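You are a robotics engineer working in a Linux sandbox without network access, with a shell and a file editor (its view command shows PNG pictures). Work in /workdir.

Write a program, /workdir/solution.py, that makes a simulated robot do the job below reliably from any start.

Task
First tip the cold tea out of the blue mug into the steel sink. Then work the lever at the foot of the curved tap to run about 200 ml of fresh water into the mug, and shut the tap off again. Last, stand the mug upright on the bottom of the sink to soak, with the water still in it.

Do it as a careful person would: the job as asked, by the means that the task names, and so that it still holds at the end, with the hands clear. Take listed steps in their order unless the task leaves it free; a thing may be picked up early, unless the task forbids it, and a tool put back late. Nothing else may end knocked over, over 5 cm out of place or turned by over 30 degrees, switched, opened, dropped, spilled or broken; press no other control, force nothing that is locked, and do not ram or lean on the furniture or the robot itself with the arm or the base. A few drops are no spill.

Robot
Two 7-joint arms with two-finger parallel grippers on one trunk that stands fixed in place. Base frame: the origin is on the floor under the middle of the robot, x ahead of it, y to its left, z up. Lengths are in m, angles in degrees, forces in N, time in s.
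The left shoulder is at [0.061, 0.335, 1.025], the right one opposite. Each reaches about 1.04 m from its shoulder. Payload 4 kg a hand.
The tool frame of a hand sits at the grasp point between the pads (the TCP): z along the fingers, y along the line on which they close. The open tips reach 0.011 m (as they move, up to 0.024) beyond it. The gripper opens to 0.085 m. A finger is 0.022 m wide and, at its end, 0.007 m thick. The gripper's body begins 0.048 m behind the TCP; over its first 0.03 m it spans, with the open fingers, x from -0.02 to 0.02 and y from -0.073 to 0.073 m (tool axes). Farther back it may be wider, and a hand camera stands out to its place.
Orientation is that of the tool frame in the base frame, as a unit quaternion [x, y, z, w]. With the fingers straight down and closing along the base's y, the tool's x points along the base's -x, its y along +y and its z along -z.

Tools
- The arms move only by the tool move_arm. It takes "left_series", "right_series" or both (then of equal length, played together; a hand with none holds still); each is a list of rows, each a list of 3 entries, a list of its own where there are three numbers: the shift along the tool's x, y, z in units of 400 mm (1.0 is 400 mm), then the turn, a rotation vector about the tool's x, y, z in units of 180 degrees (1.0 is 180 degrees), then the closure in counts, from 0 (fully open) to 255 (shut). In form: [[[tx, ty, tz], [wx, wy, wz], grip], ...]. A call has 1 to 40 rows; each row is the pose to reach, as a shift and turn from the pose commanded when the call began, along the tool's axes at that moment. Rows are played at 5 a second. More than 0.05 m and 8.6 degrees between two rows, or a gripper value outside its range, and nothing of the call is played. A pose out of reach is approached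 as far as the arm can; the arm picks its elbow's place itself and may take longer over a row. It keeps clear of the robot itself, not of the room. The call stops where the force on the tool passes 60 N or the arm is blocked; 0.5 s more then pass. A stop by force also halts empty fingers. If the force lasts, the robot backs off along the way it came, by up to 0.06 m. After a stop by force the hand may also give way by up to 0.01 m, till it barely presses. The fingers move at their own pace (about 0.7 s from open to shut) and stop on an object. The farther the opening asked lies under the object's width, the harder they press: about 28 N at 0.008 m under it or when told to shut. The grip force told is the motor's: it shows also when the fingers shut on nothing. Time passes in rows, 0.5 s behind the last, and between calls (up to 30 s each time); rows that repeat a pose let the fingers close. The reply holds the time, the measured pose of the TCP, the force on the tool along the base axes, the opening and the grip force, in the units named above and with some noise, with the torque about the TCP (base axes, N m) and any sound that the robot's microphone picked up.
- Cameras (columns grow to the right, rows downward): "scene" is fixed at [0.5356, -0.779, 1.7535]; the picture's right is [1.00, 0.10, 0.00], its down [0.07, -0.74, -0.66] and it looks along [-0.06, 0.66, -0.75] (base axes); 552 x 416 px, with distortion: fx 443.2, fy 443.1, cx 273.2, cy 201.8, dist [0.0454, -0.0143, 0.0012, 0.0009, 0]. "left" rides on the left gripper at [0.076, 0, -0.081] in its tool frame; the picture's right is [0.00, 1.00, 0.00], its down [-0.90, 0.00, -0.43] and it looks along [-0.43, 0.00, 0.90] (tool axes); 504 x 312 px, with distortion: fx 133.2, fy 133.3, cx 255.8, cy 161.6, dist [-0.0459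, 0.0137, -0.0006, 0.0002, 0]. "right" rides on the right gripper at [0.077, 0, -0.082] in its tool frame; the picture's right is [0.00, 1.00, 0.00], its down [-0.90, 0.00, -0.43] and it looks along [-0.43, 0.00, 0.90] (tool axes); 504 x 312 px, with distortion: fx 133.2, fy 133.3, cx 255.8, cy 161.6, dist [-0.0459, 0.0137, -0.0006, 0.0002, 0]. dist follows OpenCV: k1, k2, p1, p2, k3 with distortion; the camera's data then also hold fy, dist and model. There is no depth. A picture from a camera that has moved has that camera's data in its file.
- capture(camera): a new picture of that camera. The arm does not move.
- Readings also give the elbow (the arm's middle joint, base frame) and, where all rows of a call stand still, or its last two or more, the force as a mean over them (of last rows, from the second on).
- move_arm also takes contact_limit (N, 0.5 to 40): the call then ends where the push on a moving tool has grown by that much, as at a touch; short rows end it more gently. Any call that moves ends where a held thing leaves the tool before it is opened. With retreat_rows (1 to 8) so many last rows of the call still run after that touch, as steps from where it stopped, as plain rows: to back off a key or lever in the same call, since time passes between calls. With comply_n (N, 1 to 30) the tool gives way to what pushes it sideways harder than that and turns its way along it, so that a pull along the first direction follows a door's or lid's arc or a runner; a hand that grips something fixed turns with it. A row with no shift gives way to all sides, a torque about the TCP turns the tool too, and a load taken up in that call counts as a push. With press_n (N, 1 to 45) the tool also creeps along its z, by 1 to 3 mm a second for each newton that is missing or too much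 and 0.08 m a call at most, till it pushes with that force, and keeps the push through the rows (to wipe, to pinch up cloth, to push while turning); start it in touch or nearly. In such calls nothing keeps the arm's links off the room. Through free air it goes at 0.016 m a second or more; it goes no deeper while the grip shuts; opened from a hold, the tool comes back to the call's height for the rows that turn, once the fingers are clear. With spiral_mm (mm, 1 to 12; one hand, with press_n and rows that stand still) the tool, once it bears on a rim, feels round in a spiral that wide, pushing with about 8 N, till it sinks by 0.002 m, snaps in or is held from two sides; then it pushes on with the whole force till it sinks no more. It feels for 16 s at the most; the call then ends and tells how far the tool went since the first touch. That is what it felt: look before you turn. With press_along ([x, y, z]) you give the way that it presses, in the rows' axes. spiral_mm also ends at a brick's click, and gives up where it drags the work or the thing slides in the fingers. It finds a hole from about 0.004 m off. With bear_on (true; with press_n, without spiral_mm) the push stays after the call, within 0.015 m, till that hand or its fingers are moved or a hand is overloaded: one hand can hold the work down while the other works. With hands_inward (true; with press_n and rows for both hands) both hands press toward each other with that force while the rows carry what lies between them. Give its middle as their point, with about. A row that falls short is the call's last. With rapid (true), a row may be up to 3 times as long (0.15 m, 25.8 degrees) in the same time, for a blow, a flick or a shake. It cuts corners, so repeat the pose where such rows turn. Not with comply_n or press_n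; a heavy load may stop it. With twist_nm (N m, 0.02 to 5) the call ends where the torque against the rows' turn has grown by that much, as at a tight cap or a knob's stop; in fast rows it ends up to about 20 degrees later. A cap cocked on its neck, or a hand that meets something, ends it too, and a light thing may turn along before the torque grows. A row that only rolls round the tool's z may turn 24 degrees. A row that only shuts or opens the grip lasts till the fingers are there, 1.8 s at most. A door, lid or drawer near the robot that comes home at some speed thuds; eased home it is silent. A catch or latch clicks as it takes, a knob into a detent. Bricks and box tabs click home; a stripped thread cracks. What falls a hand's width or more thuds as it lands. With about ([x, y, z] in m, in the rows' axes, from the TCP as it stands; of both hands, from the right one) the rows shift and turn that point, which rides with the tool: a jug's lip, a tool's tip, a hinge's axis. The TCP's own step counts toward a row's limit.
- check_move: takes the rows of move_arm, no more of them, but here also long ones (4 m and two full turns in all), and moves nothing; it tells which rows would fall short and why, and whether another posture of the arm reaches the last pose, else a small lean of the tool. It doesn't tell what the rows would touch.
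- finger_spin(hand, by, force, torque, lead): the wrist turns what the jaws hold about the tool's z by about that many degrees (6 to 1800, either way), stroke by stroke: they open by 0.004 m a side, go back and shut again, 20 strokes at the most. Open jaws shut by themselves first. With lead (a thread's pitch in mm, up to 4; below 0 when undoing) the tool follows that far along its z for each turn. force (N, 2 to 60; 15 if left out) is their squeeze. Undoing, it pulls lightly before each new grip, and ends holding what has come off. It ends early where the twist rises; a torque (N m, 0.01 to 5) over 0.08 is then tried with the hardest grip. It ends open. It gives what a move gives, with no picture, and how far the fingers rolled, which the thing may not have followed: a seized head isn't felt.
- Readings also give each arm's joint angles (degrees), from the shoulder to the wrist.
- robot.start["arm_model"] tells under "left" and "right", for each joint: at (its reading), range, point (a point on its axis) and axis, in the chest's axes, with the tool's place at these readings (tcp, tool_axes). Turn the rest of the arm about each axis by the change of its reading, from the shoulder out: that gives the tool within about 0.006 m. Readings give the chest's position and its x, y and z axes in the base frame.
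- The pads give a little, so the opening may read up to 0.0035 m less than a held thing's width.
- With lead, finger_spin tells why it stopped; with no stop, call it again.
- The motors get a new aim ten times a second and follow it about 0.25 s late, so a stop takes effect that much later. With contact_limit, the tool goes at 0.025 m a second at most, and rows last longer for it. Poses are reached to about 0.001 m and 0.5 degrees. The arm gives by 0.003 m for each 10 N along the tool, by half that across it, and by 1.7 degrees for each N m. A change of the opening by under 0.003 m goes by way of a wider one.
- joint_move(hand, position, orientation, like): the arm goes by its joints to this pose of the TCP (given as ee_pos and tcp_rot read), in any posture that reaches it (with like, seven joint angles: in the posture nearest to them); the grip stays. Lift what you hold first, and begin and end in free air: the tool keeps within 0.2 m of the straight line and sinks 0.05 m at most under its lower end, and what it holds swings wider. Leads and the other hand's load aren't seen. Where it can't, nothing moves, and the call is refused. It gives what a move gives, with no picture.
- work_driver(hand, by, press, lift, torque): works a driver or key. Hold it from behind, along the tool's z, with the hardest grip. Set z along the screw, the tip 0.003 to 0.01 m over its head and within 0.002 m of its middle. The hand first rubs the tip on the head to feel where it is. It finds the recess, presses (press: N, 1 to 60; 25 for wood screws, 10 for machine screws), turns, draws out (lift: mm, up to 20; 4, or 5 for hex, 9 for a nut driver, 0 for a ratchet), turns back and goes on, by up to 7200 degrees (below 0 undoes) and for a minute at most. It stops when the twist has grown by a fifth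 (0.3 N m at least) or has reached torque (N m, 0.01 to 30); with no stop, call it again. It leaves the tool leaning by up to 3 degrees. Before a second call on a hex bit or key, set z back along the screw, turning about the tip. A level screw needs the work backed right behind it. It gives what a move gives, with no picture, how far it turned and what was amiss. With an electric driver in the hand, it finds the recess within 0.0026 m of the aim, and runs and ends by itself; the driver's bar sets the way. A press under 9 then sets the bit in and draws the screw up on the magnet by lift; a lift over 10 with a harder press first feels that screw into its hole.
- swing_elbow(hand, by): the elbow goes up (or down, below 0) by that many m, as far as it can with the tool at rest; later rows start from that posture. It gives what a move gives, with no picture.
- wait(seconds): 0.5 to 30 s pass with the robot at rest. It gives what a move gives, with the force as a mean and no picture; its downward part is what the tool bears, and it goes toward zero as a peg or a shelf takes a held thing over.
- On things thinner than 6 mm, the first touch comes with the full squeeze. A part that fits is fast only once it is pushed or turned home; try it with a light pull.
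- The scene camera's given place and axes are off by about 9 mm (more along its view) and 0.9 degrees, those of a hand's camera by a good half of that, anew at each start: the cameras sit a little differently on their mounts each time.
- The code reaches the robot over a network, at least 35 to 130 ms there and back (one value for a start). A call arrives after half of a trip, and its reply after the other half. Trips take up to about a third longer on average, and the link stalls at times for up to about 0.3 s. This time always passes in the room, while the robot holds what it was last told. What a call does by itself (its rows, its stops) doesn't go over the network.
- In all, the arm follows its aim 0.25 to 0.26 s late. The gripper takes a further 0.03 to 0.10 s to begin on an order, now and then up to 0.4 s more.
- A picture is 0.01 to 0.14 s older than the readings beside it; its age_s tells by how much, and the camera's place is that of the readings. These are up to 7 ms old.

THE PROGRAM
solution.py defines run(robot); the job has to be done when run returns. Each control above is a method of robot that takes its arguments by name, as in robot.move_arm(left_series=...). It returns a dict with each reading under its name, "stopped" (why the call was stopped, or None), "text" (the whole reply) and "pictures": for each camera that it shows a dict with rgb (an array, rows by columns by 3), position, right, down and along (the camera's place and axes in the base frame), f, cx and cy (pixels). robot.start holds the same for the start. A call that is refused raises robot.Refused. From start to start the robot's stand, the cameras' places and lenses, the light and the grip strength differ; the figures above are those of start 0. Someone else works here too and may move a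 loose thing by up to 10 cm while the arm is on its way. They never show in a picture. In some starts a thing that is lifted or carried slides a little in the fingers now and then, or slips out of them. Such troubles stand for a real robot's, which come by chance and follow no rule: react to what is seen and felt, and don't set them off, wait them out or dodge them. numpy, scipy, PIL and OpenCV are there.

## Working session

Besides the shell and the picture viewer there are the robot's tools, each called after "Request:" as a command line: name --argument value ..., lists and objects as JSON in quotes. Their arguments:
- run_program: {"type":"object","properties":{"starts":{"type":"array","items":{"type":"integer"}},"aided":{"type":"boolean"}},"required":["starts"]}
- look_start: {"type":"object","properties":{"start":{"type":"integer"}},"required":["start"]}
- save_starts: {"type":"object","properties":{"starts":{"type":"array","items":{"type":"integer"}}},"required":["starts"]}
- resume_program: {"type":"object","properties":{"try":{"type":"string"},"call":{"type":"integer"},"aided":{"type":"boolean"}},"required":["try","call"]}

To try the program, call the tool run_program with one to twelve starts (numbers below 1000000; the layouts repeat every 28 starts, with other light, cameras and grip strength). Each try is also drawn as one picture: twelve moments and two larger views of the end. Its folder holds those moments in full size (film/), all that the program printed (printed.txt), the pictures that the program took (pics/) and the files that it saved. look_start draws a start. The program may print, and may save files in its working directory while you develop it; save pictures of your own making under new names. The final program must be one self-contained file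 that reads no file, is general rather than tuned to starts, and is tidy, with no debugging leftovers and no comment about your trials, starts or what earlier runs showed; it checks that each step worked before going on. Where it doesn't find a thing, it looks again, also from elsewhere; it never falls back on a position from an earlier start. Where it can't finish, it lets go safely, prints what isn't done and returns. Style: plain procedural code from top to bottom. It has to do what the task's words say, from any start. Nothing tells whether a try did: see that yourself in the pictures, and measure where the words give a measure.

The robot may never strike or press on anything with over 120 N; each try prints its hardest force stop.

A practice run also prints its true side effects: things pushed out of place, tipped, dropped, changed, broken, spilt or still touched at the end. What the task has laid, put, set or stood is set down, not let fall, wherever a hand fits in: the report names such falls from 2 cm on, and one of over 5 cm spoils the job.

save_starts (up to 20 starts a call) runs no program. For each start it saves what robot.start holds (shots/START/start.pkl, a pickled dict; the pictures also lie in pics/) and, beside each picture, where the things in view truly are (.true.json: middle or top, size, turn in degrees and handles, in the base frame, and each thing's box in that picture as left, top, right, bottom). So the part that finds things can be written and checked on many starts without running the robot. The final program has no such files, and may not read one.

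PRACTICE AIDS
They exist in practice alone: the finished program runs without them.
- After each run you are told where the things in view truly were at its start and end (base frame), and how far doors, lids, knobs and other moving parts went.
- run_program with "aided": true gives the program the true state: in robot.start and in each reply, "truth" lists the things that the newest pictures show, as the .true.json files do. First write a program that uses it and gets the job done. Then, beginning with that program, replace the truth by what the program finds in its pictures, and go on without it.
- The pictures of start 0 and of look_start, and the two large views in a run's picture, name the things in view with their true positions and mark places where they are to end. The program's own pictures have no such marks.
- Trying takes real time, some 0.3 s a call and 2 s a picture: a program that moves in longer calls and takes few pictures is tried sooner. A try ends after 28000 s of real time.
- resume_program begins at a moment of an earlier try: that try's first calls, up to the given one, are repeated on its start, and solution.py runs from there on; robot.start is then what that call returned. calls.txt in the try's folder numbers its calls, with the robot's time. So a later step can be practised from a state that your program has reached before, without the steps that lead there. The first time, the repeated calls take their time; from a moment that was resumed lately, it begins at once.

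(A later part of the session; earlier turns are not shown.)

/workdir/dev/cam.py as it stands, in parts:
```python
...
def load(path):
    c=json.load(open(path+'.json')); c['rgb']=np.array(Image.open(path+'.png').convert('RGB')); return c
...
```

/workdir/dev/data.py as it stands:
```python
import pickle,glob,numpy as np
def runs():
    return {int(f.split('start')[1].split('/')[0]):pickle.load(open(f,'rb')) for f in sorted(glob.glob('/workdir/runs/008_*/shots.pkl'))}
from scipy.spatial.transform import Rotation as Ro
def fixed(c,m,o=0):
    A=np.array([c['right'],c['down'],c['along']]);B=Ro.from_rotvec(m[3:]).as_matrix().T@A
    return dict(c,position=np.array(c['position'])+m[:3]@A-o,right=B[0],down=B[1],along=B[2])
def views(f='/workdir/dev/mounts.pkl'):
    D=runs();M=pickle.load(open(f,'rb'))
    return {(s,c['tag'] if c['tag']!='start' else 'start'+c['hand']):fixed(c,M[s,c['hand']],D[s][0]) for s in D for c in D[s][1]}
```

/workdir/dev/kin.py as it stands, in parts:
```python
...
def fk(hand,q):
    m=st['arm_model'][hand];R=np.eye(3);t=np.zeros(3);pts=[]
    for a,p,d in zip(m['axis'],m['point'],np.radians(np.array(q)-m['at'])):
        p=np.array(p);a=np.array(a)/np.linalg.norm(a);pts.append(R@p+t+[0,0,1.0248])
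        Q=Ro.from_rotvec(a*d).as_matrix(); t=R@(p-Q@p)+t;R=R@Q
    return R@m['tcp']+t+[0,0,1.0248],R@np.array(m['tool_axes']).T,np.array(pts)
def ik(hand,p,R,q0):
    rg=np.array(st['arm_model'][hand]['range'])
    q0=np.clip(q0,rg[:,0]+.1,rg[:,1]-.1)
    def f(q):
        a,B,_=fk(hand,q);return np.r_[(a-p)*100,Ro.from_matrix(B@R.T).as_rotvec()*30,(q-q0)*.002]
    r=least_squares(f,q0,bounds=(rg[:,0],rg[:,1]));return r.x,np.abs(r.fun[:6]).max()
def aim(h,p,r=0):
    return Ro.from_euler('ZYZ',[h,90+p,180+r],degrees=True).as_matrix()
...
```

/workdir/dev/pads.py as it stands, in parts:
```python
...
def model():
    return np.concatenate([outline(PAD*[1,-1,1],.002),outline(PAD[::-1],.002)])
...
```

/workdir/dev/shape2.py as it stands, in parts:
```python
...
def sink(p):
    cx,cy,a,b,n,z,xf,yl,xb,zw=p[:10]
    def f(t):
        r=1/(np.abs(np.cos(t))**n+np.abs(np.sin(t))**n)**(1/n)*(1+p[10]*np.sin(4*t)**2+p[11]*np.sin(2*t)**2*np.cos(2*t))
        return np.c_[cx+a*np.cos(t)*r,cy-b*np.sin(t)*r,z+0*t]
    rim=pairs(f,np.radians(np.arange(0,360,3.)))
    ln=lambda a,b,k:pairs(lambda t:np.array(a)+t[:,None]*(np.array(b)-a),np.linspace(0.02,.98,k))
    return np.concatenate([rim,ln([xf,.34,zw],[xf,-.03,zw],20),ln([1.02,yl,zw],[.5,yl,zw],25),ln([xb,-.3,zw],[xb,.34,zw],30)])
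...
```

View /tmp/v.png

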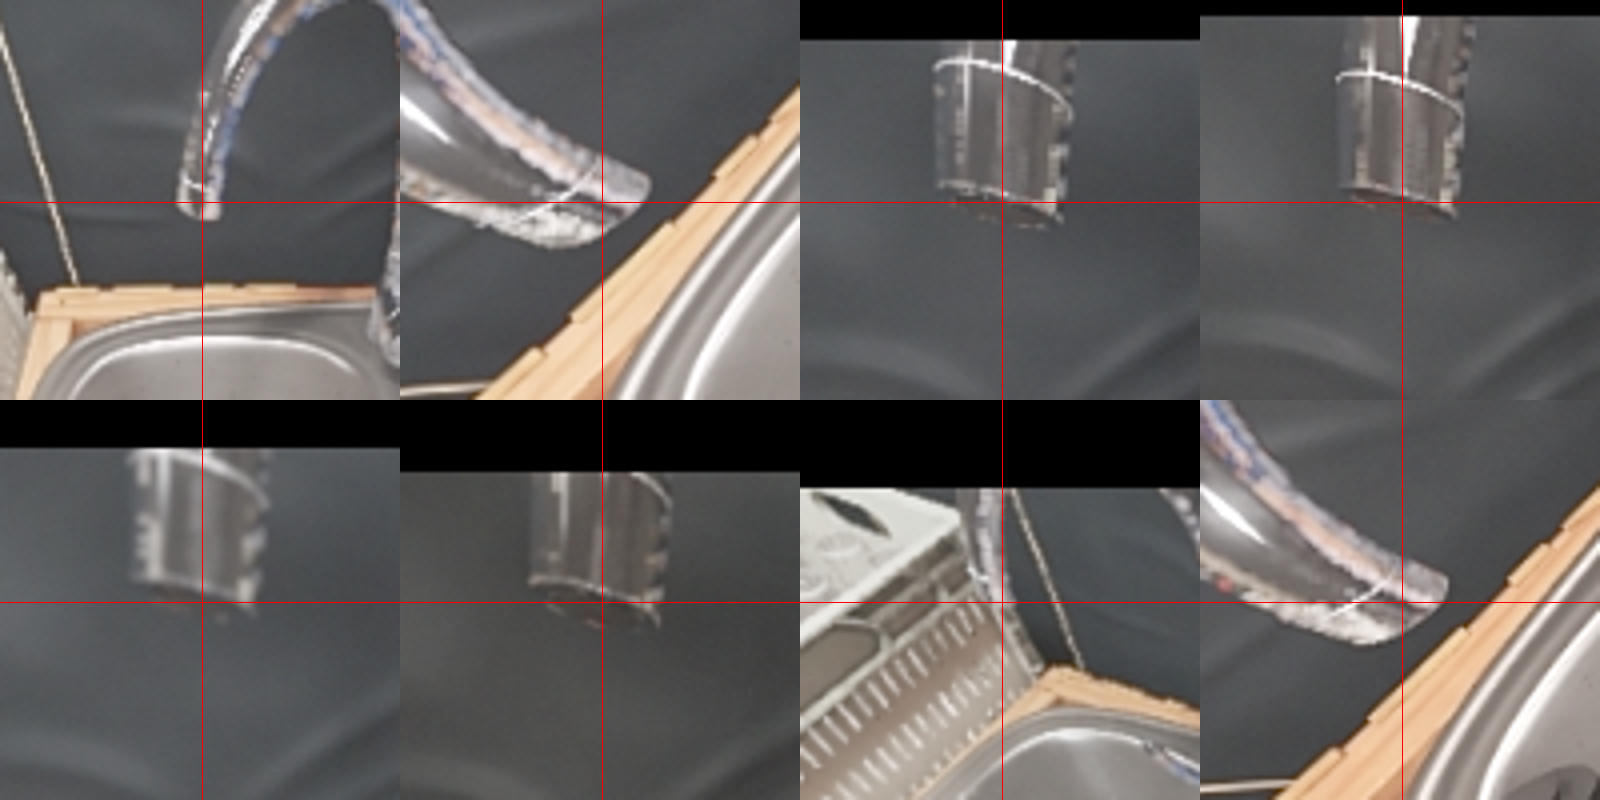

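```bash
cd /workdir && cat runs/005_start2/printed.txt | cut -c1-220 | tail -45; python3 - <<'E'
import pickle,numpy as np
st=pickle.load(open('/workdir/shots/0/start.pkl','rb'));print(st['arm_model']['left']['range'])
for s in range(0,30,3):
    st=pickle.load(open(f'/workdir/shots/{s}/start.pkl','rb'));print(s,st['left_ee_pos'],st['right_ee_pos'],st['left_joint angles'],st['chest position'])
E
```

```text
pre 14.3 left [0.6319, -0.1603, 1.0167] F [0.2, -0.3, 0.1] M [-0.04, -0.02, 0.03] o 0.0851 0.0 [16.9, 40.3, -36.2, 87.7, 85.8, 13.6, -67.8]
at 16.0 left [0.6701, -0.1988, 0.9725] F [-0.7, -0.1, 1.0] M [0.04, 0.0, 0.03] o 0.0851 0.0 [20.9, 49.6, -34.9, 77.7, 84.8, 15.2, -63.4]
shut 17.5 left [0.6697, -0.1988, 0.972] F [-2.7, 0.7, 1.7] M [0.06, -0.02, -0.06] o 0.0787 41.7 [21.0, 49.6, -34.9, 77.7, 84.7, 15.2, -63.3]
lift 20.4 left [0.6699, -0.1996, 1.0306] F [0.7, 0.7, -5.3] M [0.04, -0.03, -0.04] o 0.0787 41.8 [16.9, 48.4, -45.3, 73.3, 71.6, 23.5, -46.0]
w 4.86
over 30.1 left [0.7602, 0.15, 0.9603] F [0.2, 0.5, -5.1] M [0.04, 0.0, -0.01] o 0.0787 41.0 [-9.9, 42.8, -38.1, 97.3, 120.9, 21.0, -104.5]
pour 34.1 left [0.7607, 0.1485, 0.9604] F [0.5, 0.7, -5.2] M [0.12, 0.03, 0.01] o 0.0787 41.7 [-21.5, 56.2, -62.6, 101.8, 134.4, 41.8, -151.5]
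w 5.07
pour 37.9 left [0.7604, 0.1506, 0.9597] F [-0.5, 1.0, -4.7] M [0.1, 0.1, -0.01] o 0.0787 41.4 [-26.6, 70.7, -79.3, 104.5, 141.8, 56.0, -165.8]
w 4.04
STOPPED stopped in row 7 (left hand): the arm was blocked (upper arm on something outside); the commanded pose is now the measured one
pour 42.6 left [0.7623, 0.1585, 0.9812] F [0.3, 0.4, -2.7] M [0.07, 0.04, 0.03] o 0.0787 41.0 [-28.0, 80.6, -91.0, 106.2, 147.3, 65.7, -174.7]
w 3.03
STOPPED stopped in row 3 (left hand): the arm was blocked (upper arm on something outside); the commanded pose is now the measured one
pour 45.6 left [0.7643, 0.1636, 0.9967] F [0.3, 1.3, -6.0] M [0.02, -0.14, -0.06] o 0.0783 41.5 [-27.8, 83.4, -95.5, 106.5, 148.9, 69.3, -175.7]
w 3.05
STOPPED stopped in row 3 (left hand): the arm was blocked (upper arm on something outside); the commanded pose is now the measured one
back 48.6 left [0.7642, 0.1656, 1.0042] F [0.6, 0.0, -3.8] M [0.07, 0.09, 0.02] o 0.0783 41.3 [-28.1, 83.5, -96.9, 106.3, 148.1, 69.5, -164.6]
under 52.7 left [0.8381, 0.1504, 0.9264] F [-0.4, -0.4, -2.6] M [0.01, 0.02, -0.03] o 0.0783 41.2 [-20.9, 70.4, -63.7, 91.5, 153.5, 41.9, -104.3]
prelever 65.3 right [0.7549, -0.0164, 1.0522] F [0.3, 0.2, -0.6] M [0.05, -0.03, 0.0] o 0.0453 0.1 [43.6, 38.3, 17.4, 72.0, 29.4, 31.0, -53.8]
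lever 68.6 right [0.8041, -0.0156, 1.0156] F [-0.4, 0.0, 0.6] M [0.0, 0.02, 0.02] o 0.0453 0.0 [38.9, 45.8, 15.3, 64.3, 27.5, 29.9, -51.2]
grip 70.0 right [0.8026, -0.0157, 1.0134] F [0.8, 2.0, 0.1] M [-0.78, -0.01, -0.57] o 0.0234 41.1 [40.6, 46.5, 17.3, 63.9, 28.3, 31.1, -52.9]
tare 3.07
open 3 77.7 right [0.7989, -0.0154, 1.0091] F [0.1, 2.3, -0.3] M [-0.79, -0.06, -0.55] o 0.0232 41.8 [44.4, 46.5, 22.6, 68.2, 30.6, 26.1, -58.3]
[2.7] [{'name': 'mug', 'centre': [0.855, 0.133, 0.906], 'size': [0.116, 0.078, 0.095], 'yaw': -61.0, 'tilt': 14, 'foot_top_z': [0.844, 0.969], 'handles': [[0.879, 0.087, 0.924]]}]
78.9 0.11
80.0 0.13
81.1 0.39
open 6 81.9 right [0.7944, -0.0153, 1.0031] F [1.4, 2.0, -0.8] M [-1.0, -0.04, -0.84] o 0.0232 42.0 [49.9, 47.5, 30.9, 73.5, 33.0, 19.2, -65.6]
[6.0] [{'name': 'mug', 'centre': [0.855, 0.133, 0.906], 'size': [0.116, 0.078, 0.095], 'yaw': -61.0, 'tilt': 14, 'foot_top_z': [0.844, 0.969], 'handles': [[0.879, 0.087, 0.924]]}]
83.2 0.4
84.3 0.48
85.4 0.77
open 9 86.2 right [0.7905, -0.0154, 0.9969] F [-0.7, 2.7, 0.4] M [-0.71, -0.06, -0.76] o 0.0232 41.5 [55.0, 49.4, 38.8, 77.4, 33.9, 13.5, -71.0]
[9.3] [{'name': 'mug', 'centre': [0.855, 0.133, 0.906], 'size': [0.116, 0.078, 0.095], 'yaw': -61.0, 'tilt': 14, 'foot_top_z': [0.844, 0.969], 'handles': [[0.879, 0.087, 0.924]]}]
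87.4 1.43
88.5 1.81
closed 89.5 right [0.8013, -0.0154, 1.0132] F [-3.8, 3.9, 1.0] M [-1.17, 0.09, -1.04] o 0.0226 41.7 [39.9, 46.8, 15.5, 62.2, 29.1, 33.8, -52.5]
[0.8]
water 1.7500000000000004
low 104.3 left [0.8247, 0.161, 0.8265] F [-0.3, -0.5, -5.9] M [0.02, -0.03, -0.01] o 0.0791 41.3 [-14.5, 70.8, -54.8, 86.9, 135.4, 40.7, -98.7]
STOPPED stopped in row 10 (left hand): the force on the tool changed by as much as was asked; the commanded pose now lies on the row's line, as far along as the tool got
down 107.0 left [0.8246, 0.1603, 0.804] F [-0.2, 1.3, -2.8] M [0.02, -0.04, -0.02] o 0.0784 41.2 [-14.4, 73.5, -54.7, 86.6, 138.9, 41.6, -100.5]
w 3.23
open 109.7 left [0.8248, 0.1602, 0.8044] F [0.6, 0.7, -0.4] M [0.01, 0.02, 0.04] o 0.0852 0.0 [-14.2, 73.2, -54.5, 86.2, 137.6, 41.1, -99.7]
[[-175.0, 175.0], [-126.0, 126.0], [-175.0, 175.0], [2.0, 145.0], [-175.0, 175.0], [-117.0, 117.0], [-175.0, 175.0]]
0 [0.3508, 0.1361, 1.1584] [0.3056, -0.5795, 1.1776] [15.8, 5.8, -20.2, 80.2, 2.0, 94.4, 144.3] [0.0, -0.0001, 1.0248]
3 [0.4361, 0.1454, 1.1311] [0.3052, -0.5796, 1.1881] [-2.6, 19.0, -42.6, 73.0, 12.7, 92.7, 142.2] [0.0001, -0.0, 1.0248]
6 [0.3407, 0.1597, 1.2166] [0.302, -0.5804, 1.1312] [31.4, 3.3, 0.4, 71.7, 0.0, 104.9, 149.0] [-0.0002, -0.0, 1.0247]
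9 [0.3623, 0.1011, 1.1711] [0.3053, -0.5798, 1.2073] [35.8, 9.3, -1.5, 73.4, 0.2, 97.4, 142.8] [0.0001, -0.0002, 1.0248]
12 [0.4315, 0.1583, 1.1312] [0.3006, -0.5798, 1.1313] [4.0, 15.1, -28.6, 75.2, 7.2, 91.4, 148.4] [-0.0, 0.0002, 1.0247]
15 [0.3379, 0.1658, 1.1707] [0.3, -0.5796, 1.1637] [18.4, 1.8, -12.5, 81.9, 0.4, 96.4, 149.2] [0.0002, -0.0, 1.0247]
18 [0.3591, 0.1116, 1.2149] [0.3054, -0.5795, 1.2111] [32.7, 9.4, -4.2, 65.1, 0.7, 105.6, 143.4] [0.0001, -0.0001, 1.0247]
21 [0.3522, 0.1321, 1.1672] [0.2995, -0.5793, 1.131] [30.5, 5.6, -3.8, 78.3, 0.4, 96.1, 145.7] [-0.0002, 0.0001, 1.0249]
24 [0.3411, 0.1586, 1.1921] [0.3214, -0.5628, 1.2128] [29.3, 2.8, -1.9, 76.9, 0.1, 100.4, 148.8] [0.0001, -0.0001, 1.0246]
27 [0.3443, 0.152, 1.1698] [0.3182, -0.5639, 1.1312] [17.9, 3.6, -15.1, 80.2, 1.0, 96.3, 147.1] [-0.0, -0.0002, 1.0247]
```

```bash
cd /workdir && cat > /tmp/k.py <<'E'
import sys;sys.path.insert(0,'/workdir/dev')
from kin import *
np.set_printoptions(precision=3,suppress=True,linewidth=150)
for p,a in [([.47,.05,1.22],(-25,42)),([.47,.05,1.22],(-35,42)),([.5,.05,1.22],(-40,42)),([.55,.1,1.22],(-40,42)),([.45,-.1,1.22],(-30,45)),([.55,-.1,1.2],(-40,45))]:
    for q0 in ([15,10,5,90,140,-55,-115],[0,10,30,90,110,-55,-115]):
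        q,e=ik('left',np.array(p),aim(*a),q0);print(p,a,q.round(),round(e,3),fk('left',q)[2][[3,5]].ravel())
print()
for p,a in [([.45,-.42,1.24],(25,45)),([.6,-.2,1.2],(10,45)),([.745,-.061,1.07],(-5,40)),([.803,-.066,1.015],(-5,40)),([.853,-.016,1.015],(-5,40))]:
    for q0 in ([0,10,0,90,0,20,0],[25,25,0,70,-90,20,90],[20,20,0,80,90,-20,-90]):
        q,e=ik('right',np.array(p),aim(*a),q0);print(p,a,q.round(),round(e,3),fk('right',q)[2][[3,5]].ravel())
E
python3 /tmp/k.py
```

```text
[0.47, 0.05, 1.22] (-25, 42) [ -50.  -20.  -63.   97.  149.  -46. -162.] 0.001 [-0.044  0.22   1.418  0.261  0.147  1.427]
[0.47, 0.05, 1.22] (-25, 42) [ -63.  -31.  -59.   97.  129.  -57. -146.] 0.001 [-0.05   0.137  1.382  0.261  0.147  1.427]
[0.47, 0.05, 1.22] (-35, 42) [  12.   -6.  -19.   99.  172.  -39. -173.] 0.002 [0.013 0.345 1.443 0.281 0.182 1.427]
[0.47, 0.05, 1.22] (-35, 42) [  10.   -6.  -20.   99.  172.  -39. -172.] 0.002 [0.013 0.345 1.443 0.281 0.182 1.427]
[0.5, 0.05, 1.22] (-40, 42) [  19.   -2.   -7.   96.  164.  -41. -158.] 0.001 [0.044 0.341 1.445 0.324 0.198 1.427]
[0.5, 0.05, 1.22] (-40, 42) [  22.   -2.   -4.   96.  164.  -41. -159.] 0.002 [0.045 0.342 1.445 0.324 0.198 1.427]
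[0.55, 0.1, 1.22] (-40, 42) [  18.    1.    4.   92.  153.  -45. -142.] 0.001 [0.071 0.332 1.445 0.374 0.248 1.427]
[0.55, 0.1, 1.22] (-40, 42) [  24.    1.    9.   92.  153.  -45. -142.] 0.001 [0.071 0.331 1.445 0.374 0.248 1.427]
[0.45, -0.1, 1.22] (-30, 45) [ 117.   27.   95.   83.  150.  -53. -175.] 0.002 [-0.017  0.151  1.398  0.26   0.009  1.439]
[0.45, -0.1, 1.22] (-30, 45) [ 114.   38.  108.   83.  129.  -64. -162.] 0.001 [-0.033  0.082  1.353  0.26   0.009  1.439]
[0.55, -0.1, 1.2] (-40, 45) [  56.   17.   20.   76.  171.  -44. -175.] 0.002 [0.133 0.233 1.428 0.382 0.041 1.419]
[0.55, -0.1, 1.2] (-40, 45) [  69.   18.   40.   76.  159.  -45. -167.] 0.002 [0.115 0.205 1.423 0.382 0.041 1.419]

[0.45, -0.42, 1.24] (25, 45) [  6. -11.  40.  95. -33.  71.  64.] 0.002 [-0.014 -0.345  1.439  0.252 -0.513  1.459]
[0.45, -0.42, 1.24] (25, 45) [ -9.  -9.  28.  95. -37.  73.  68.] 0.0 [-0.001 -0.326  1.441  0.252 -0.513  1.459]
[0.45, -0.42, 1.24] (25, 45) [ -12.   -9.   26.   94.  143.  -74. -112.] 0.001 [ 0.001 -0.324  1.441  0.252 -0.512  1.459]
[0.6, -0.2, 1.2] (10, 45) [ 9.  3. -7. 91.  7. 41. -9.] 0.0 [ 0.085 -0.331  1.445  0.385 -0.238  1.419]
[0.6, -0.2, 1.2] (10, 45) [30.  3. 15. 92.  4. 40. -7.] 0.003 [ 0.083 -0.323  1.445  0.385 -0.238  1.419]
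[0.6, -0.2, 1.2] (10, 45) [  86.    6.   79.   93.  171.  -41. -175.] 0.008 [ 0.074 -0.281  1.443  0.385 -0.238  1.419]
[0.745, -0.061, 1.07] (-5, 40) [ 51.  36.  33.  76.  16.  31. -47.] 0.001 [ 0.224 -0.137  1.361  0.509 -0.04   1.269]
[0.745, -0.061, 1.07] (-5, 40) [ 68.  53.  80.  77. -51.  40.  -0.] 0.002 [ 0.195 -0.019  1.274  0.509 -0.04   1.269]
[0.745, -0.061, 1.07] (-5, 40) [ 27.  35. -10.  75.  57.  42. -73.] 0.001 [ 0.276 -0.226  1.37   0.509 -0.04   1.269]
[0.803, -0.066, 1.015] (-5, 40) [ 45.  46.  33.  69.   8.  27. -41.] 0.001 [ 0.279 -0.119  1.316  0.567 -0.045  1.214]
[0.803, -0.066, 1.015] (-5, 40) [ 59.  59.  72.  70. -54.  36.  -1.] 0.002 [ 0.254 -0.024  1.239  0.567 -0.046  1.214]
[0.803, -0.066, 1.015] (-5, 40) [ 24.  44. -10.  68.  59.  38. -73.] 0.001 [ 0.328 -0.215  1.328  0.567 -0.045  1.214]
[0.853, -0.016, 1.015] (-5, 40) [ 40.  55.  26.  47.  11.  39. -44.] 0.001 [ 0.33  -0.113  1.264  0.617  0.005  1.214]
[0.853, -0.016, 1.015] (-5, 40) [ 52.  65.  72.  48. -47.  45. -16.] 0.003 [ 0.305 -0.035  1.197  0.617  0.005  1.214]
[0.853, -0.016, 1.015] (-5, 40) [ 26.  55. -16.  46.  57.  48. -63.] 0.002 [ 0.373 -0.187  1.267  0.617  0.005  1.214]
```

```bash
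cd /workdir && cat > dev/percept.py <<'E'
import cv2
import numpy as np
from scipy.ndimage import map_coordinates
from scipy.optimize import least_squares
from scipy.spatial.transform import Rotation

UP = np.array([0.0, 0.0, 1.0])
PAD = np.array([[0.011, 0.0425, -0.024], [0.011, 0.0425, 0.011],
                [-0.011, 0.0425, 0.011], [-0.011, 0.0425, -0.024]])
SINK_HALF = (0.2444, 0.4016)
SINK_POWER = 3.8
STAND = [[-0.268, 0.04, -0.005], [-0.268, 0.418, -0.005], [0.268, 0.418, -0.005], [0.268, -0.2, -0.005]]
MUG_RADIUS, MUG_FOOT, MUG_HEIGHT = 0.039, 0.039, 0.095

def unit(azimuth):
    a = np.radians(azimuth)
    return np.stack([np.cos(a), np.sin(a), 0 * a], -1)

def grid(*ranges):
    return np.stack(np.meshgrid(*ranges, indexing="ij"), -1).reshape(-1, len(ranges))

def prepare(pic):
    r, g, b = np.moveaxis(cv2.GaussianBlur(pic["rgb"].astype("float32"), (0, 0), 0.7), 2, 0)
    total = r + g + b + 60
    pic["wood"] = np.clip(4 * (r - b) / total, 0, 1)
    pic["blue"] = np.clip(4 * np.minimum(b - r, 2 * (b + r - 2 * g) + 0.0 * total) / total, 0, 1)
    pic["white"] = np.log(np.minimum(np.minimum(r, g), b) + 25)
    pic["light"] = np.maximum(np.maximum(r, g), b)
    pic["axes"] = np.array([pic["right"], pic["down"], pic["along"]])
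    return pic

def eye(pic):
    return pic["position"] + pic["mount"] @ pic["axes"]

def project(pic, points):
    q = (points - eye(pic)) @ pic["axes"].T
    depth = np.maximum(q[..., 2], 0.01)
    x, y = np.clip(q[..., 0] / depth, -3, 3), np.clip(q[..., 1] / depth, -3, 3)
    k1, k2, p1, p2, k3 = pic["dist"]
    r2 = x * x + y * y
    gain = 1 + r2 * (k1 + r2 * (k2 + r2 * k3))
    u = pic["f"] * (x * gain + 2 * p1 * x * y + p2 * (r2 + 2 * x * x)) + pic["cx"]
    v = pic["fy"] * (y * gain + p1 * (r2 + 2 * y * y) + 2 * p2 * x * y) + pic["cy"]
    return np.stack([u, v], -1)

def sample(image, uv):
    return map_coordinates(image, [uv[..., 1], uv[..., 0]], order=1, cval=np.nan)

def chain(corners, pieces=1):
    """A line as short segments: an array of (start, end) pairs."""
    corners = np.asarray(corners, float)
    a, b = corners[..., :-1, None, :], corners[..., 1:, None, :]
    t = (np.arange(pieces)[:, None] + 0.5) / pieces
    pairs = np.stack([a + t * (b - a), a + (t + 0.01) * (b - a)], -2)
    return pairs.reshape(corners.shape[:-2] + (-1, 2, 3))

def flatten(pic, edges):
    uv = project(pic, edges)
    d = uv[..., 1, :] - uv[..., 0, :]
    normal = np.stack([d[..., 1], -d[..., 0]], -1)
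    return uv[..., 0, :], normal / np.maximum(np.linalg.norm(normal, axis=-1, keepdims=True), 1e-9)

def contrast(pic, channel, edges, gap):
    uv, normal = flatten(pic, edges)
    step = sample(pic[channel], uv + gap * normal) - sample(pic[channel], uv - gap * normal)
    return np.nan_to_num(step).clip(-0.5, 0.5).mean(-1)

def seek(pic, channel, edges, reach):
    uv, normal = flatten(pic, edges)
    steps = np.arange(-reach - 1, reach + 1.01, 0.5)
    profile = sample(pic[channel], uv[:, None] + steps[:, None] * normal[:, None])
    rise = np.nan_to_num(profile[:, 2:] - profile[:, :-2])
    best = np.argmax(rise[:, 1:-1], 1) + 1
    a, b, c = (rise[np.arange(len(uv)), best + k] for k in (-1, 0, 1))
    found = (b >= a) & (b >= c) & (b > 0.04) & np.isfinite(profile).all(1)
    shift = steps[best + 1] + 0.25 * (a - c) / np.minimum(a - 2 * b + c, -1e-9) * found
    return uv + shift[:, None] * normal, normal, found

def fit(model, guess, reaches, stiffness=0.0):
    values = np.array(guess, float)
    for reach in reaches:
        seen = [seek(*part, reach) for part in model(values)]
        def misfit(v):
            gaps = [((project(pic, edges[:, 0]) - uv) * normal).sum(1)[found]
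                    for (pic, _, edges), (uv, normal, found) in zip(model(v), seen)]
            return np.concatenate(gaps + [(v - guess) * (stiffness + 1e-3)])
        result = least_squares(misfit, values, loss="cauchy", f_scale=0.7, x_scale="jac", max_nfev=20)
        values = result.x
    matched = np.sum(np.abs(result.fun[:-len(values)]) < 1.0)
    return values, matched / sum(len(found) for _, _, found in seen)

def calibrate(pics):
    pic = dict(pics[-1], mount=np.zeros(3))
    pic["mean"] = np.log(np.mean([p["light"] for p in pics], 0) + 10)
    edges = np.concatenate([chain(PAD * [1, -1, 1], 14), chain(PAD[::-1], 14)]) @ pic["turn"].T + pic["tcp"]
    across, along = np.arange(-0.015, 0.0151, 0.0015), np.arange(-0.024, 0.0241, 0.003)
    shifts = grid(across, across, along)
    scores = contrast(pic, "mean", edges - (shifts @ pic["axes"])[:, None, None], 1.5)
    return fit(lambda v: [(pic, "mean", edges - v @ pic["axes"])], shifts[scores.argmax()], (3, 2, 2))

def on_sink(sink, points):
    return Rotation.from_euler("z", sink[3], degrees=True).as_matrix() @ np.asarray(points, float)[..., None] @ [1.0] + sink[:3]

def sink_edges(count):
    ray = unit(np.linspace(360, 0, count + 1))
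    flange = ray * [*SINK_HALF, 0] / (np.abs(ray) ** SINK_POWER).sum(1, keepdims=True) ** (1 / SINK_POWER)
    return np.concatenate([chain(flange), chain(STAND[::-1], count // 6)])

def search_sink(pic):
    places = grid(np.arange(0.55, 1.05, 0.015), np.arange(-0.3, 0.25, 0.015), np.arange(0.82, 0.95, 0.03))
    guesses = []
    for yaw in range(-15, 16, 5):
        edges = on_sink([0, 0, 0, yaw], sink_edges(48))
        scores = contrast(pic, "wood", edges + places[:, None, None], 3)
        guesses.append((scores.max(), [*places[scores.argmax()], yaw]))
    return max(guesses)

def fit_sink(pics, guess):
    edges = sink_edges(120)
    return fit(lambda v: [(pic, "wood", on_sink(v, edges)) for pic in pics], guess, (5, 4, 3, 2))

def mug_edges(pic, rims, count):
    rims = np.asarray(rims)[..., None, :]
    sight = eye(pic) - rims
    facing = np.degrees(np.arctan2(sight[..., 1], sight[..., 0]))
    half = np.degrees(np.arccos(np.minimum(MUG_RADIUS / np.hypot(sight[..., 0], sight[..., 1]), 1)))
    arc = unit(facing + half * np.linspace(-1, 1, count))
    top, foot = rims + MUG_RADIUS * arc, rims + MUG_FOOT * arc - MUG_HEIGHT * UP
    sides = [chain(np.stack([top[..., 0, :], foot[..., 0, :]], -2), count // 2),
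             chain(np.stack([foot[..., -1, :], top[..., -1, :]], -2), count // 2)]
    wall = np.concatenate([chain(top[..., ::-1, :]), chain(foot)] + sides, -3)
    return [(pic, "blue", wall), (pic, "white", chain(rims + MUG_RADIUS * unit(np.linspace(0, 360, 2 * count))))]
E
cat > /tmp/t1.py <<'E'
import sys,time;sys.path.insert(0,'/workdir/dev')
from percept import *
from data import runs
import pickle
np.set_printoptions(suppress=True,precision=4,linewidth=170)
D=runs();M=pickle.load(open('/workdir/dev/mounts.pkl','rb'));out={}
for s,(o,S) in D.items():
    for c in S:
        prepare(c);c['turn']=Rotation.from_quat(c['quat']).as_matrix();c['tcp']=np.array(c['tcp'])
    for h in('left','right'):
        P=[c for c in S if c['hand']==h]
        t=time.time();m,q=calibrate(P[:2]);m3,q3=calibrate(P[:4]);print(s,h,m*1000,round(q,2),m3*1000,round(q3,2),M[s,h][:3]*1000,round(time.time()-t,1))
        for c in P:c['mount']=m3
        t=time.time();sc,g=search_sink(P[1]);t=time.time()-t
        v,q=fit_sink(P[1:2],g);print('   ',round(sc,3),round(t,1),np.array(g)-np.r_[o,0],v-np.r_[o,0],round(q,2))
        for k in (3,4,5): 
            w,q=fit_sink(P[1:k],v);print('       ',[c['tag'] for c in P[1:k]],w-np.r_[o,0],round(q,2))
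pickle.dump(D,open('/tmp/D.pkl','wb'))
E
python3 /tmp/t1.py
```

```text
0 left [ 6.5378 -1.0186 -9.6541] 0.96 [ 6.3541 -0.7387 -9.3594] 0.96 [ 6.5025 -1.0565 -9.7667] 1.7
    0.238 3.1 [ 0.76  -0.075  0.88   0.   ] [ 0.7585 -0.0738  0.8782  1.0495] 0.53
        ['L1', 'L2'] [ 0.7612 -0.0732  0.8774  0.8662] 0.36
        ['L1', 'L2', 'L3'] [ 0.7605 -0.0658  0.8809  0.2137] 0.27
        ['L1', 'L2', 'L3', 'L4'] [ 0.7613 -0.0707  0.8799  0.6364] 0.26
0 right [-2.7106  5.6004 -2.3588] 0.94 [-2.7447  5.1895 -2.3733] 0.95 [-2.7339  5.4712 -2.5943] 1.8
    0.221 2.7 [ 0.745 -0.075  0.91   0.   ] [ 0.7607 -0.0726  0.8844  0.5929] 0.5
        ['R1', 'R2'] [ 0.763  -0.071   0.8831  0.4753] 0.41
        ['R1', 'R2', 'R3'] [ 0.7643 -0.0705  0.8831  0.1729] 0.36
        ['R1', 'R2', 'R3', 'R4'] [ 0.7647 -0.0696  0.8831  0.1853] 0.34
1 left [-0.8866 -5.0482  7.9722] 0.93 [-1.056  -4.2144  8.166 ] 0.93 [-0.9239 -5.08    7.8556] 2.2
    0.228 2.0 [ 0.755 -0.065  0.88   0.   ] [ 0.7613 -0.072   0.8815  1.3463] 0.54
        ['L1', 'L2'] [ 0.7648 -0.0704  0.8816  1.1812] 0.42
        ['L1', 'L2', 'L3'] [ 0.7651 -0.0702  0.8816  1.1342] 0.36
        ['L1', 'L2', 'L3', 'L4'] [ 0.7648 -0.0696  0.8818  0.9751] 0.33
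1 right [-4.8728 -0.1599 12.4192] 0.92 [-5.4501 -0.1732 12.5598] 0.92 [-4.8737 -0.3757 12.3065] 2.4
    0.24 1.7 [ 0.755 -0.08   0.88   0.   ] [ 0.7636 -0.0779  0.8788  0.0883] 0.51
        ['R1', 'R2'] [ 0.7649 -0.0762  0.8805  0.0267] 0.4
        ['R1', 'R2', 'R3'] [ 0.7654 -0.0747  0.882  -0.2815] 0.34
        ['R1', 'R2', 'R3', 'R4'] [ 0.7652 -0.0714  0.883  -0.4463] 0.29
10 left [-2.9221 -0.1301 11.7067] 0.92 [-2.7927 -0.4849 11.8872] 0.92 [-2.9356 -0.2017 11.7015] 2.0
    0.19 1.4 [ 0.74 -0.05  0.91  0.  ] [ 0.7459 -0.052   0.8982  4.0431] 0.34
        ['L1', 'L2'] [ 0.7445 -0.0453  0.9025  3.2873] 0.23
        ['L1', 'L2', 'L3'] [ 0.7456 -0.0489  0.8982  2.5732] 0.23
        ['L1', 'L2', 'L3', 'L4'] [ 0.7574 -0.0627  0.8884  1.2556] 0.26
10 right [-1.3409  4.5153 -9.7976] 0.95 [ -1.73     4.4137 -10.0467] 0.96 [-1.3815  4.2454 -9.8968] 1.2
    0.224 1.8 [ 0.74  -0.065  0.91   0.   ] [ 0.744  -0.0711  0.9055  3.3101] 0.37
        ['R1', 'R2'] [ 0.7637 -0.0707  0.8881  0.082 ] 0.33
        ['R1', 'R2', 'R3'] [ 0.7643 -0.0687  0.8865  0.1073] 0.3
        ['R1', 'R2', 'R3', 'R4'] [ 0.7645 -0.0707  0.887   0.0337] 0.28
23 left [ 6.3777 -2.1273 -0.5295] 0.94 [ 6.4761 -2.2315 -0.4763] 0.95 [ 6.3492 -2.1317 -0.478 ] 1.5
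    0.261 1.5 [ 0.76  -0.065  0.88   0.   ] [ 0.7651 -0.0712  0.8838  1.0082] 0.59
        ['L1', 'L2'] [ 0.7663 -0.0701  0.8837  0.9372] 0.47
        ['L1', 'L2', 'L3'] [ 0.7663 -0.0698  0.8836  0.9066] 0.38
        ['L1', 'L2', 'L3', 'L4'] [ 0.7665 -0.0706  0.8831  0.9995] 0.35
23 right [ 0.1855  3.018  -0.829 ] 0.93 [ 0.0253  2.7278 -0.6264] 0.94 [ 0.1478  2.8681 -0.9083] 1.0
    0.24 1.6 [ 0.745 -0.08   0.91   0.   ] [ 0.7626 -0.0739  0.8885  0.4396] 0.56
        ['R1', 'R2'] [ 0.7658 -0.0713  0.8864 -0.1393] 0.42
        ['R1', 'R2', 'R3'] [ 0.7673 -0.0701  0.8853 -0.0813] 0.39
        ['R1', 'R2', 'R3', 'R4'] [ 0.7678 -0.0692  0.8849  0.1084] 0.36
3 left [-2.1998 -1.1779  4.9969] 0.96 [-1.6904 -1.0507  4.4877] 0.96 [-2.178  -1.1609  4.8314] 1.2
    0.187 1.7 [ 0.76  -0.045  0.91   0.   ] [ 0.7657 -0.0702  0.8905  0.8713] 0.54
        ['L1', 'L2'] [ 0.7668 -0.0754  0.8873  0.8217] 0.43
        ['L1', 'L2', 'L3'] [ 0.7666 -0.076   0.8865  0.8925] 0.36
        ['L1', 'L2', 'L3', 'L4'] [ 0.7665 -0.0759  0.8867  0.9415] 0.34
3 right [-2.0019 -2.4974  2.3797] 0.94 [-1.9299 -2.3621  3.0461] 0.93 [-1.997  -2.5242  2.4257] 1.1
    0.231 1.8 [ 0.76  -0.075  0.91   0.   ] [ 0.7662 -0.0734  0.8926  0.445 ] 0.55
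        ['R1', 'R2'] [ 0.7706 -0.0693  0.8883  0.1518] 0.4
        ['R1', 'R2', 'R3'] [ 0.7708 -0.0692  0.8874 -0.2014] 0.38
        ['R1', 'R2', 'R3', 'R4'] [ 0.7713 -0.07    0.887  -0.0289] 0.33
```

```bash
cd /workdir && cat > /tmp/t2.py <<'E'
import sys,time;sys.path.insert(0,'/workdir/dev')
from percept import *
import pickle
from PIL import Image,ImageDraw
D=pickle.load(open('/tmp/D.pkl','rb'))
W=Image.new('RGB',(800*2,440*4))
k=0
for s,tag in [(10,'L1'),(23,'L1'),(10,'R1'),(23,'L2')]:
    o,S=D[s];c=[c for c in S if c['tag']==tag][0]
    E=on_sink(np.r_[o+[.7654,-.0714,.8835],0],sink_edges(120));uv=project(c,E[:,0]);u0,v0=(uv.mean(0)-[133,73]).astype(int).clip(0)
    if tag=='L2':u0,v0=20,130
    for im in (c['rgb'],np.dstack([c['wood']*255]*3).astype('uint8')):
        I=Image.fromarray(im).crop((u0,v0,u0+266,v0+146)).resize((798,438),Image.BICUBIC);d=ImageDraw.Draw(I)
        for p in (uv-[u0,v0]+.5)*3: d.ellipse((p[0]-1,p[1]-1,p[0]+1,p[1]+1),fill='lime')
        W.paste(I,(k%2*800,k//2*440));k+=1
W.save('/tmp/v.png')
E
python3 /tmp/t2.py
```

```text
(no output)
```

View /tmp/v.png

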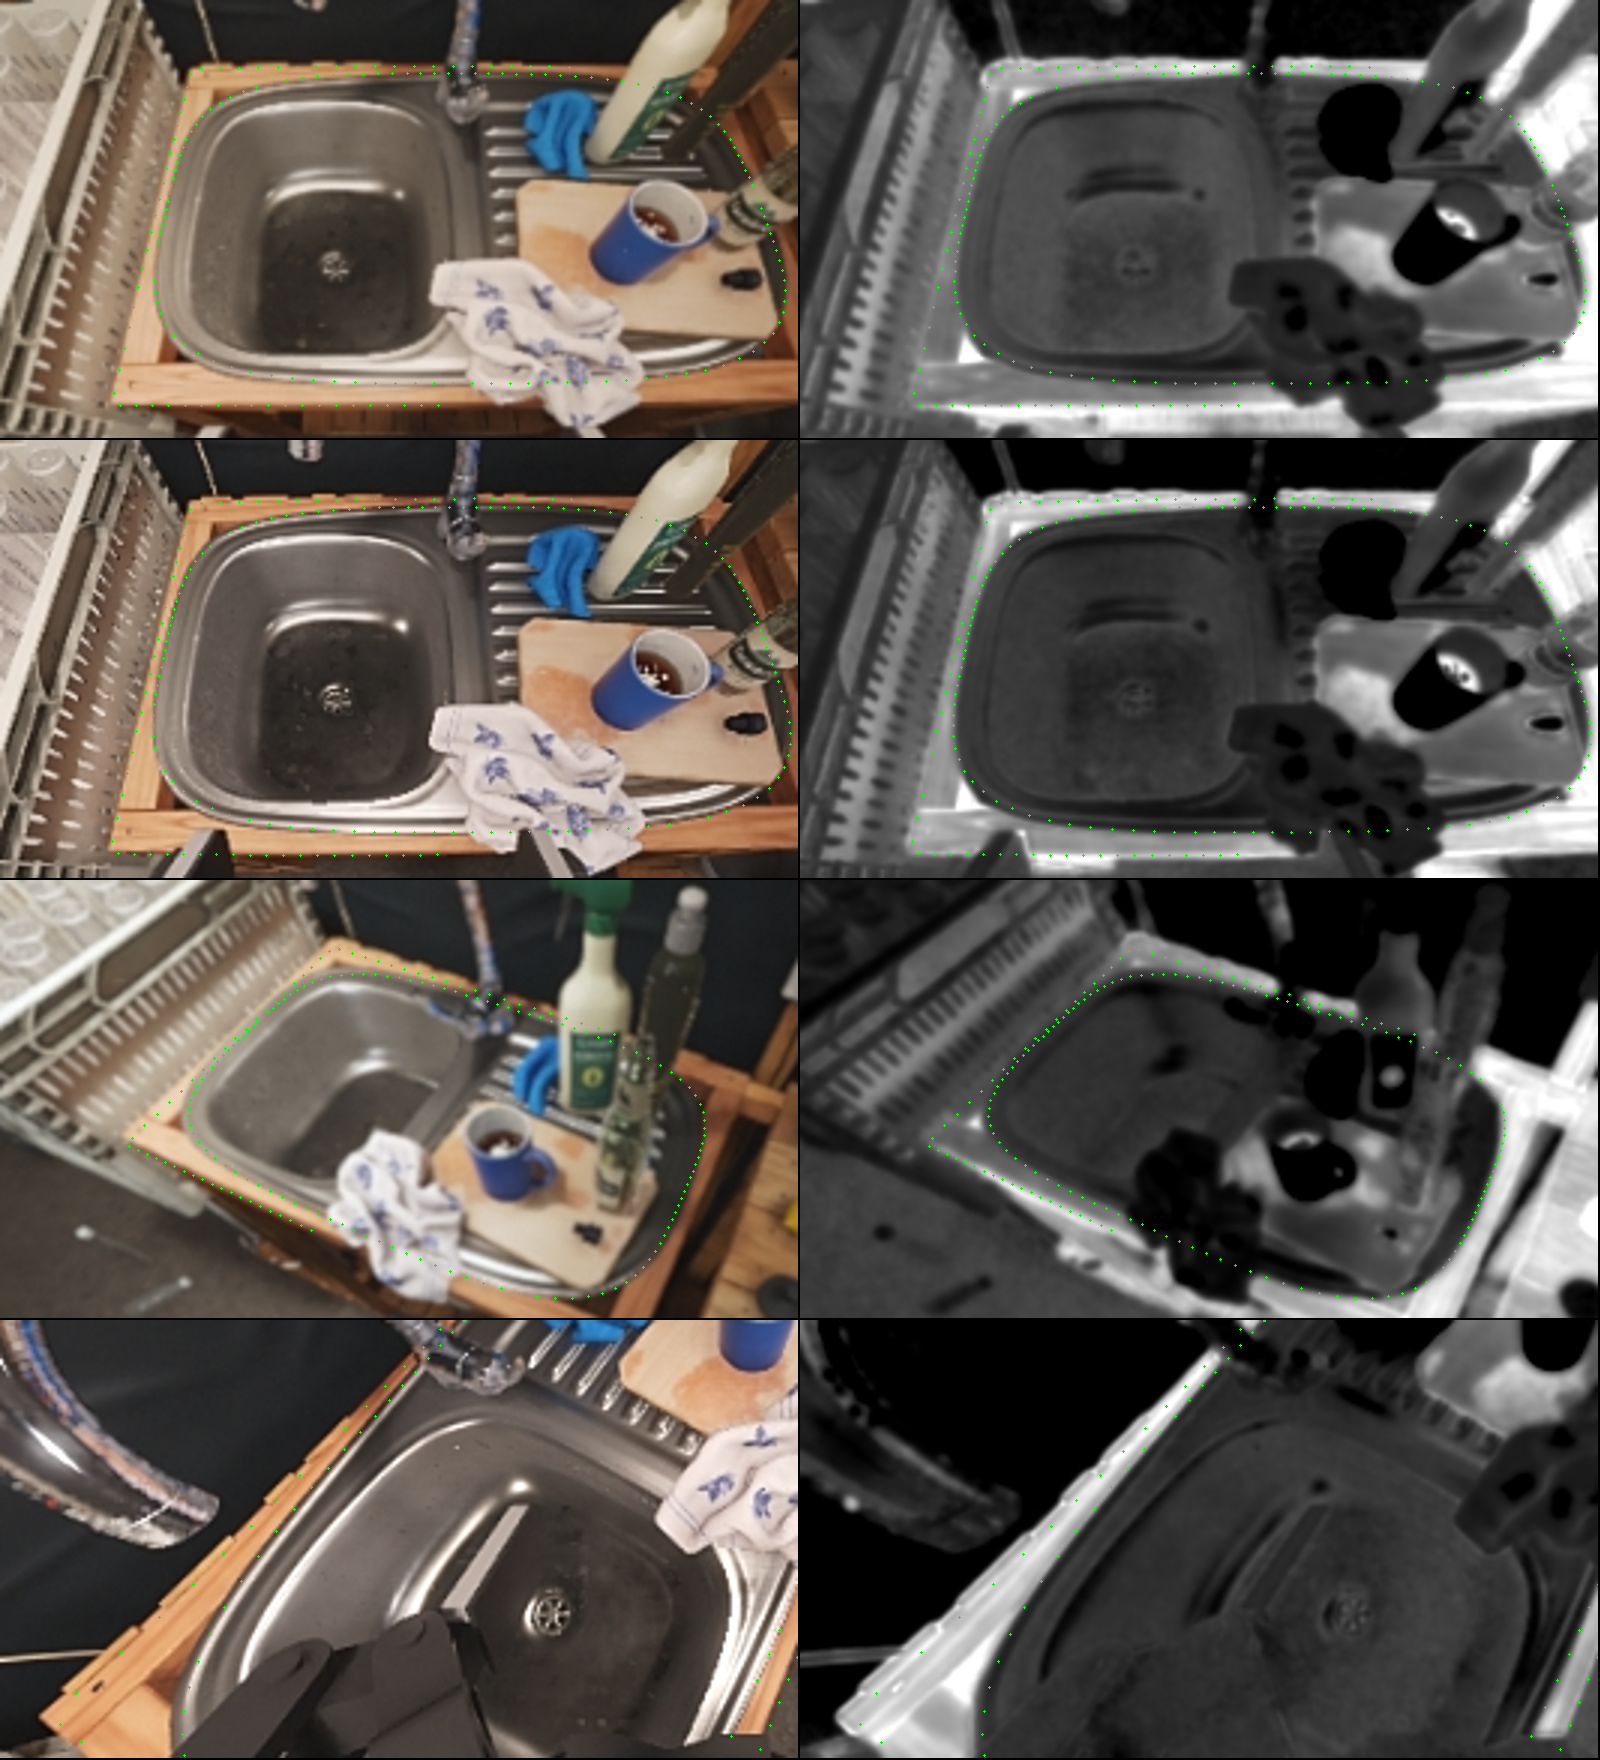

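```bash
cd /workdir && python3 - <<'E'
import re
s=open('dev/percept.py').read()
s=s.replace('''def eye(pic):
    return pic["position"] + pic["mount"] @ pic["axes"]
''','''def mounted(pic, mount):
    """The picture with its camera shifted along its own axes and turned about the grasp point."""
    axes = np.array([pic["right"], pic["down"], pic["along"]])
    turn = Rotation.from_rotvec(mount[3:] @ axes)
    return dict(pic, axes=turn.apply(axes), eye=pic["tcp"] + turn.apply(pic["position"] + mount[:3] @ axes - pic["tcp"]))
''').replace('eye(pic)','pic["eye"]').replace('''    pic["axes"] = np.array([pic["right"], pic["down"], pic["along"]])
''','').replace('dict(pics[-1], mount=np.zeros(3))','mounted(pics[-1], np.zeros(6))')
s=s.replace('return np.concatenate([chain(flange), chain(STAND[::-1], count // 6)])','return chain(flange)')
s=s.replace('''def fit_sink(pics, guess):
    edges = sink_edges(120)
''','''def fit_sink2(pics, guess, shift, st=1/0.009*1.5):
    edges = sink_edges(120)
    return fit(lambda v: [(mounted(pic, np.r_[shift, v[4:]]), "wood", on_sink(v, edges)) for pic in pics], np.r_[guess[:4],0,0,0], (4, 3, 2), np.array([0,0,0,0,st,st,st]))

def fit_sink(pics, guess):
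    edges = sink_edges(120)
''')
open('dev/percept.py','w').write(s)
E
cat > /tmp/t3.py <<'E'
import sys,time;sys.path.insert(0,'/workdir/dev')
from percept import *
import percept,pickle
np.set_printoptions(suppress=True,precision=4,linewidth=170)
D=pickle.load(open('/tmp/D.pkl','rb'))
keys=[(s,h) for s in D for h in('left','right')]
def shape(p):
    t=np.linspace(360,0,121);ray=unit(t);a=np.radians(t)[:,None]
    fl=ray*[p[3],p[4],0]/(np.abs(ray)**p[5]).sum(1,keepdims=True)**(1/p[5])
    if len(p)>6: fl=fl*(1+p[6]*np.cos(8*a)+p[7]*np.cos(6*a)+p[8]*np.cos(2*a)*0+p[9]*np.sin(3*a)+p[10]*np.cos(3*a)+p[11]*np.sin(2*a))
    return chain(fl)+p[:3]
for p0 in ([.7654,-.0714,.8835,.2444,.4016,3.8],[.7654,-.0714,.8835,.2444,.4016,3.8,0,0,0,0,0,0]):
    n=len(p0)
    def model(v):
        E=shape(v[:n]);return [(mounted(c,np.r_[c['mount'],v[n+3*k:n+3*k+3]]),'wood',E+D[s][0]) for k,(s,h) in enumerate(keys) for c in D[s][1] if c['hand']==h and c['tag'] not in('start','L7','L6','R3')]
    v,q=fit(model,np.r_[p0,np.zeros(30)],(3,2),np.r_[np.ones(n)*.1,np.ones(30)*150]);print(v[:n],q);print(np.degrees(v[n:]).reshape(-1,6).round(2))
    pickle.dump(dict(zip(keys,v[n:].reshape(-1,3))),open('/tmp/rot.pkl','wb'))
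E
time python3 /tmp/t3.py
```

```text
[ 0.7687 -0.0732  0.8818  0.2456  0.4045  3.855 ] 0.4554166666666667
[[ 1.04 -0.16  0.48  0.32  0.37  0.08]
 [ 0.54  0.11  0.45  0.58  0.06 -0.31]
 [ 0.38  0.05  0.6  -0.13  0.44  0.06]
 [ 0.28  0.19  0.53 -0.03  0.31  0.12]
 [-0.28 -0.19  0.32 -0.59  0.08  0.33]]
[ 0.7682 -0.0724  0.8813  0.2463  0.4052  3.7779  0.0078  0.0037  0.      0.0023  0.0006  0.0007] 0.48270833333333335
[[ 0.95 -0.17  0.5   0.26  0.37  0.22]
 [ 0.5   0.07  0.48  0.53  0.06 -0.23]
 [ 0.31  0.04  0.61 -0.18  0.45  0.2 ]
 [ 0.22  0.17  0.48 -0.07  0.32  0.31]
 [-0.36 -0.23  0.36 -0.63  0.09  0.52]]
real	0m7.072s
user	0m10.666s
sys	0m0.614s
```

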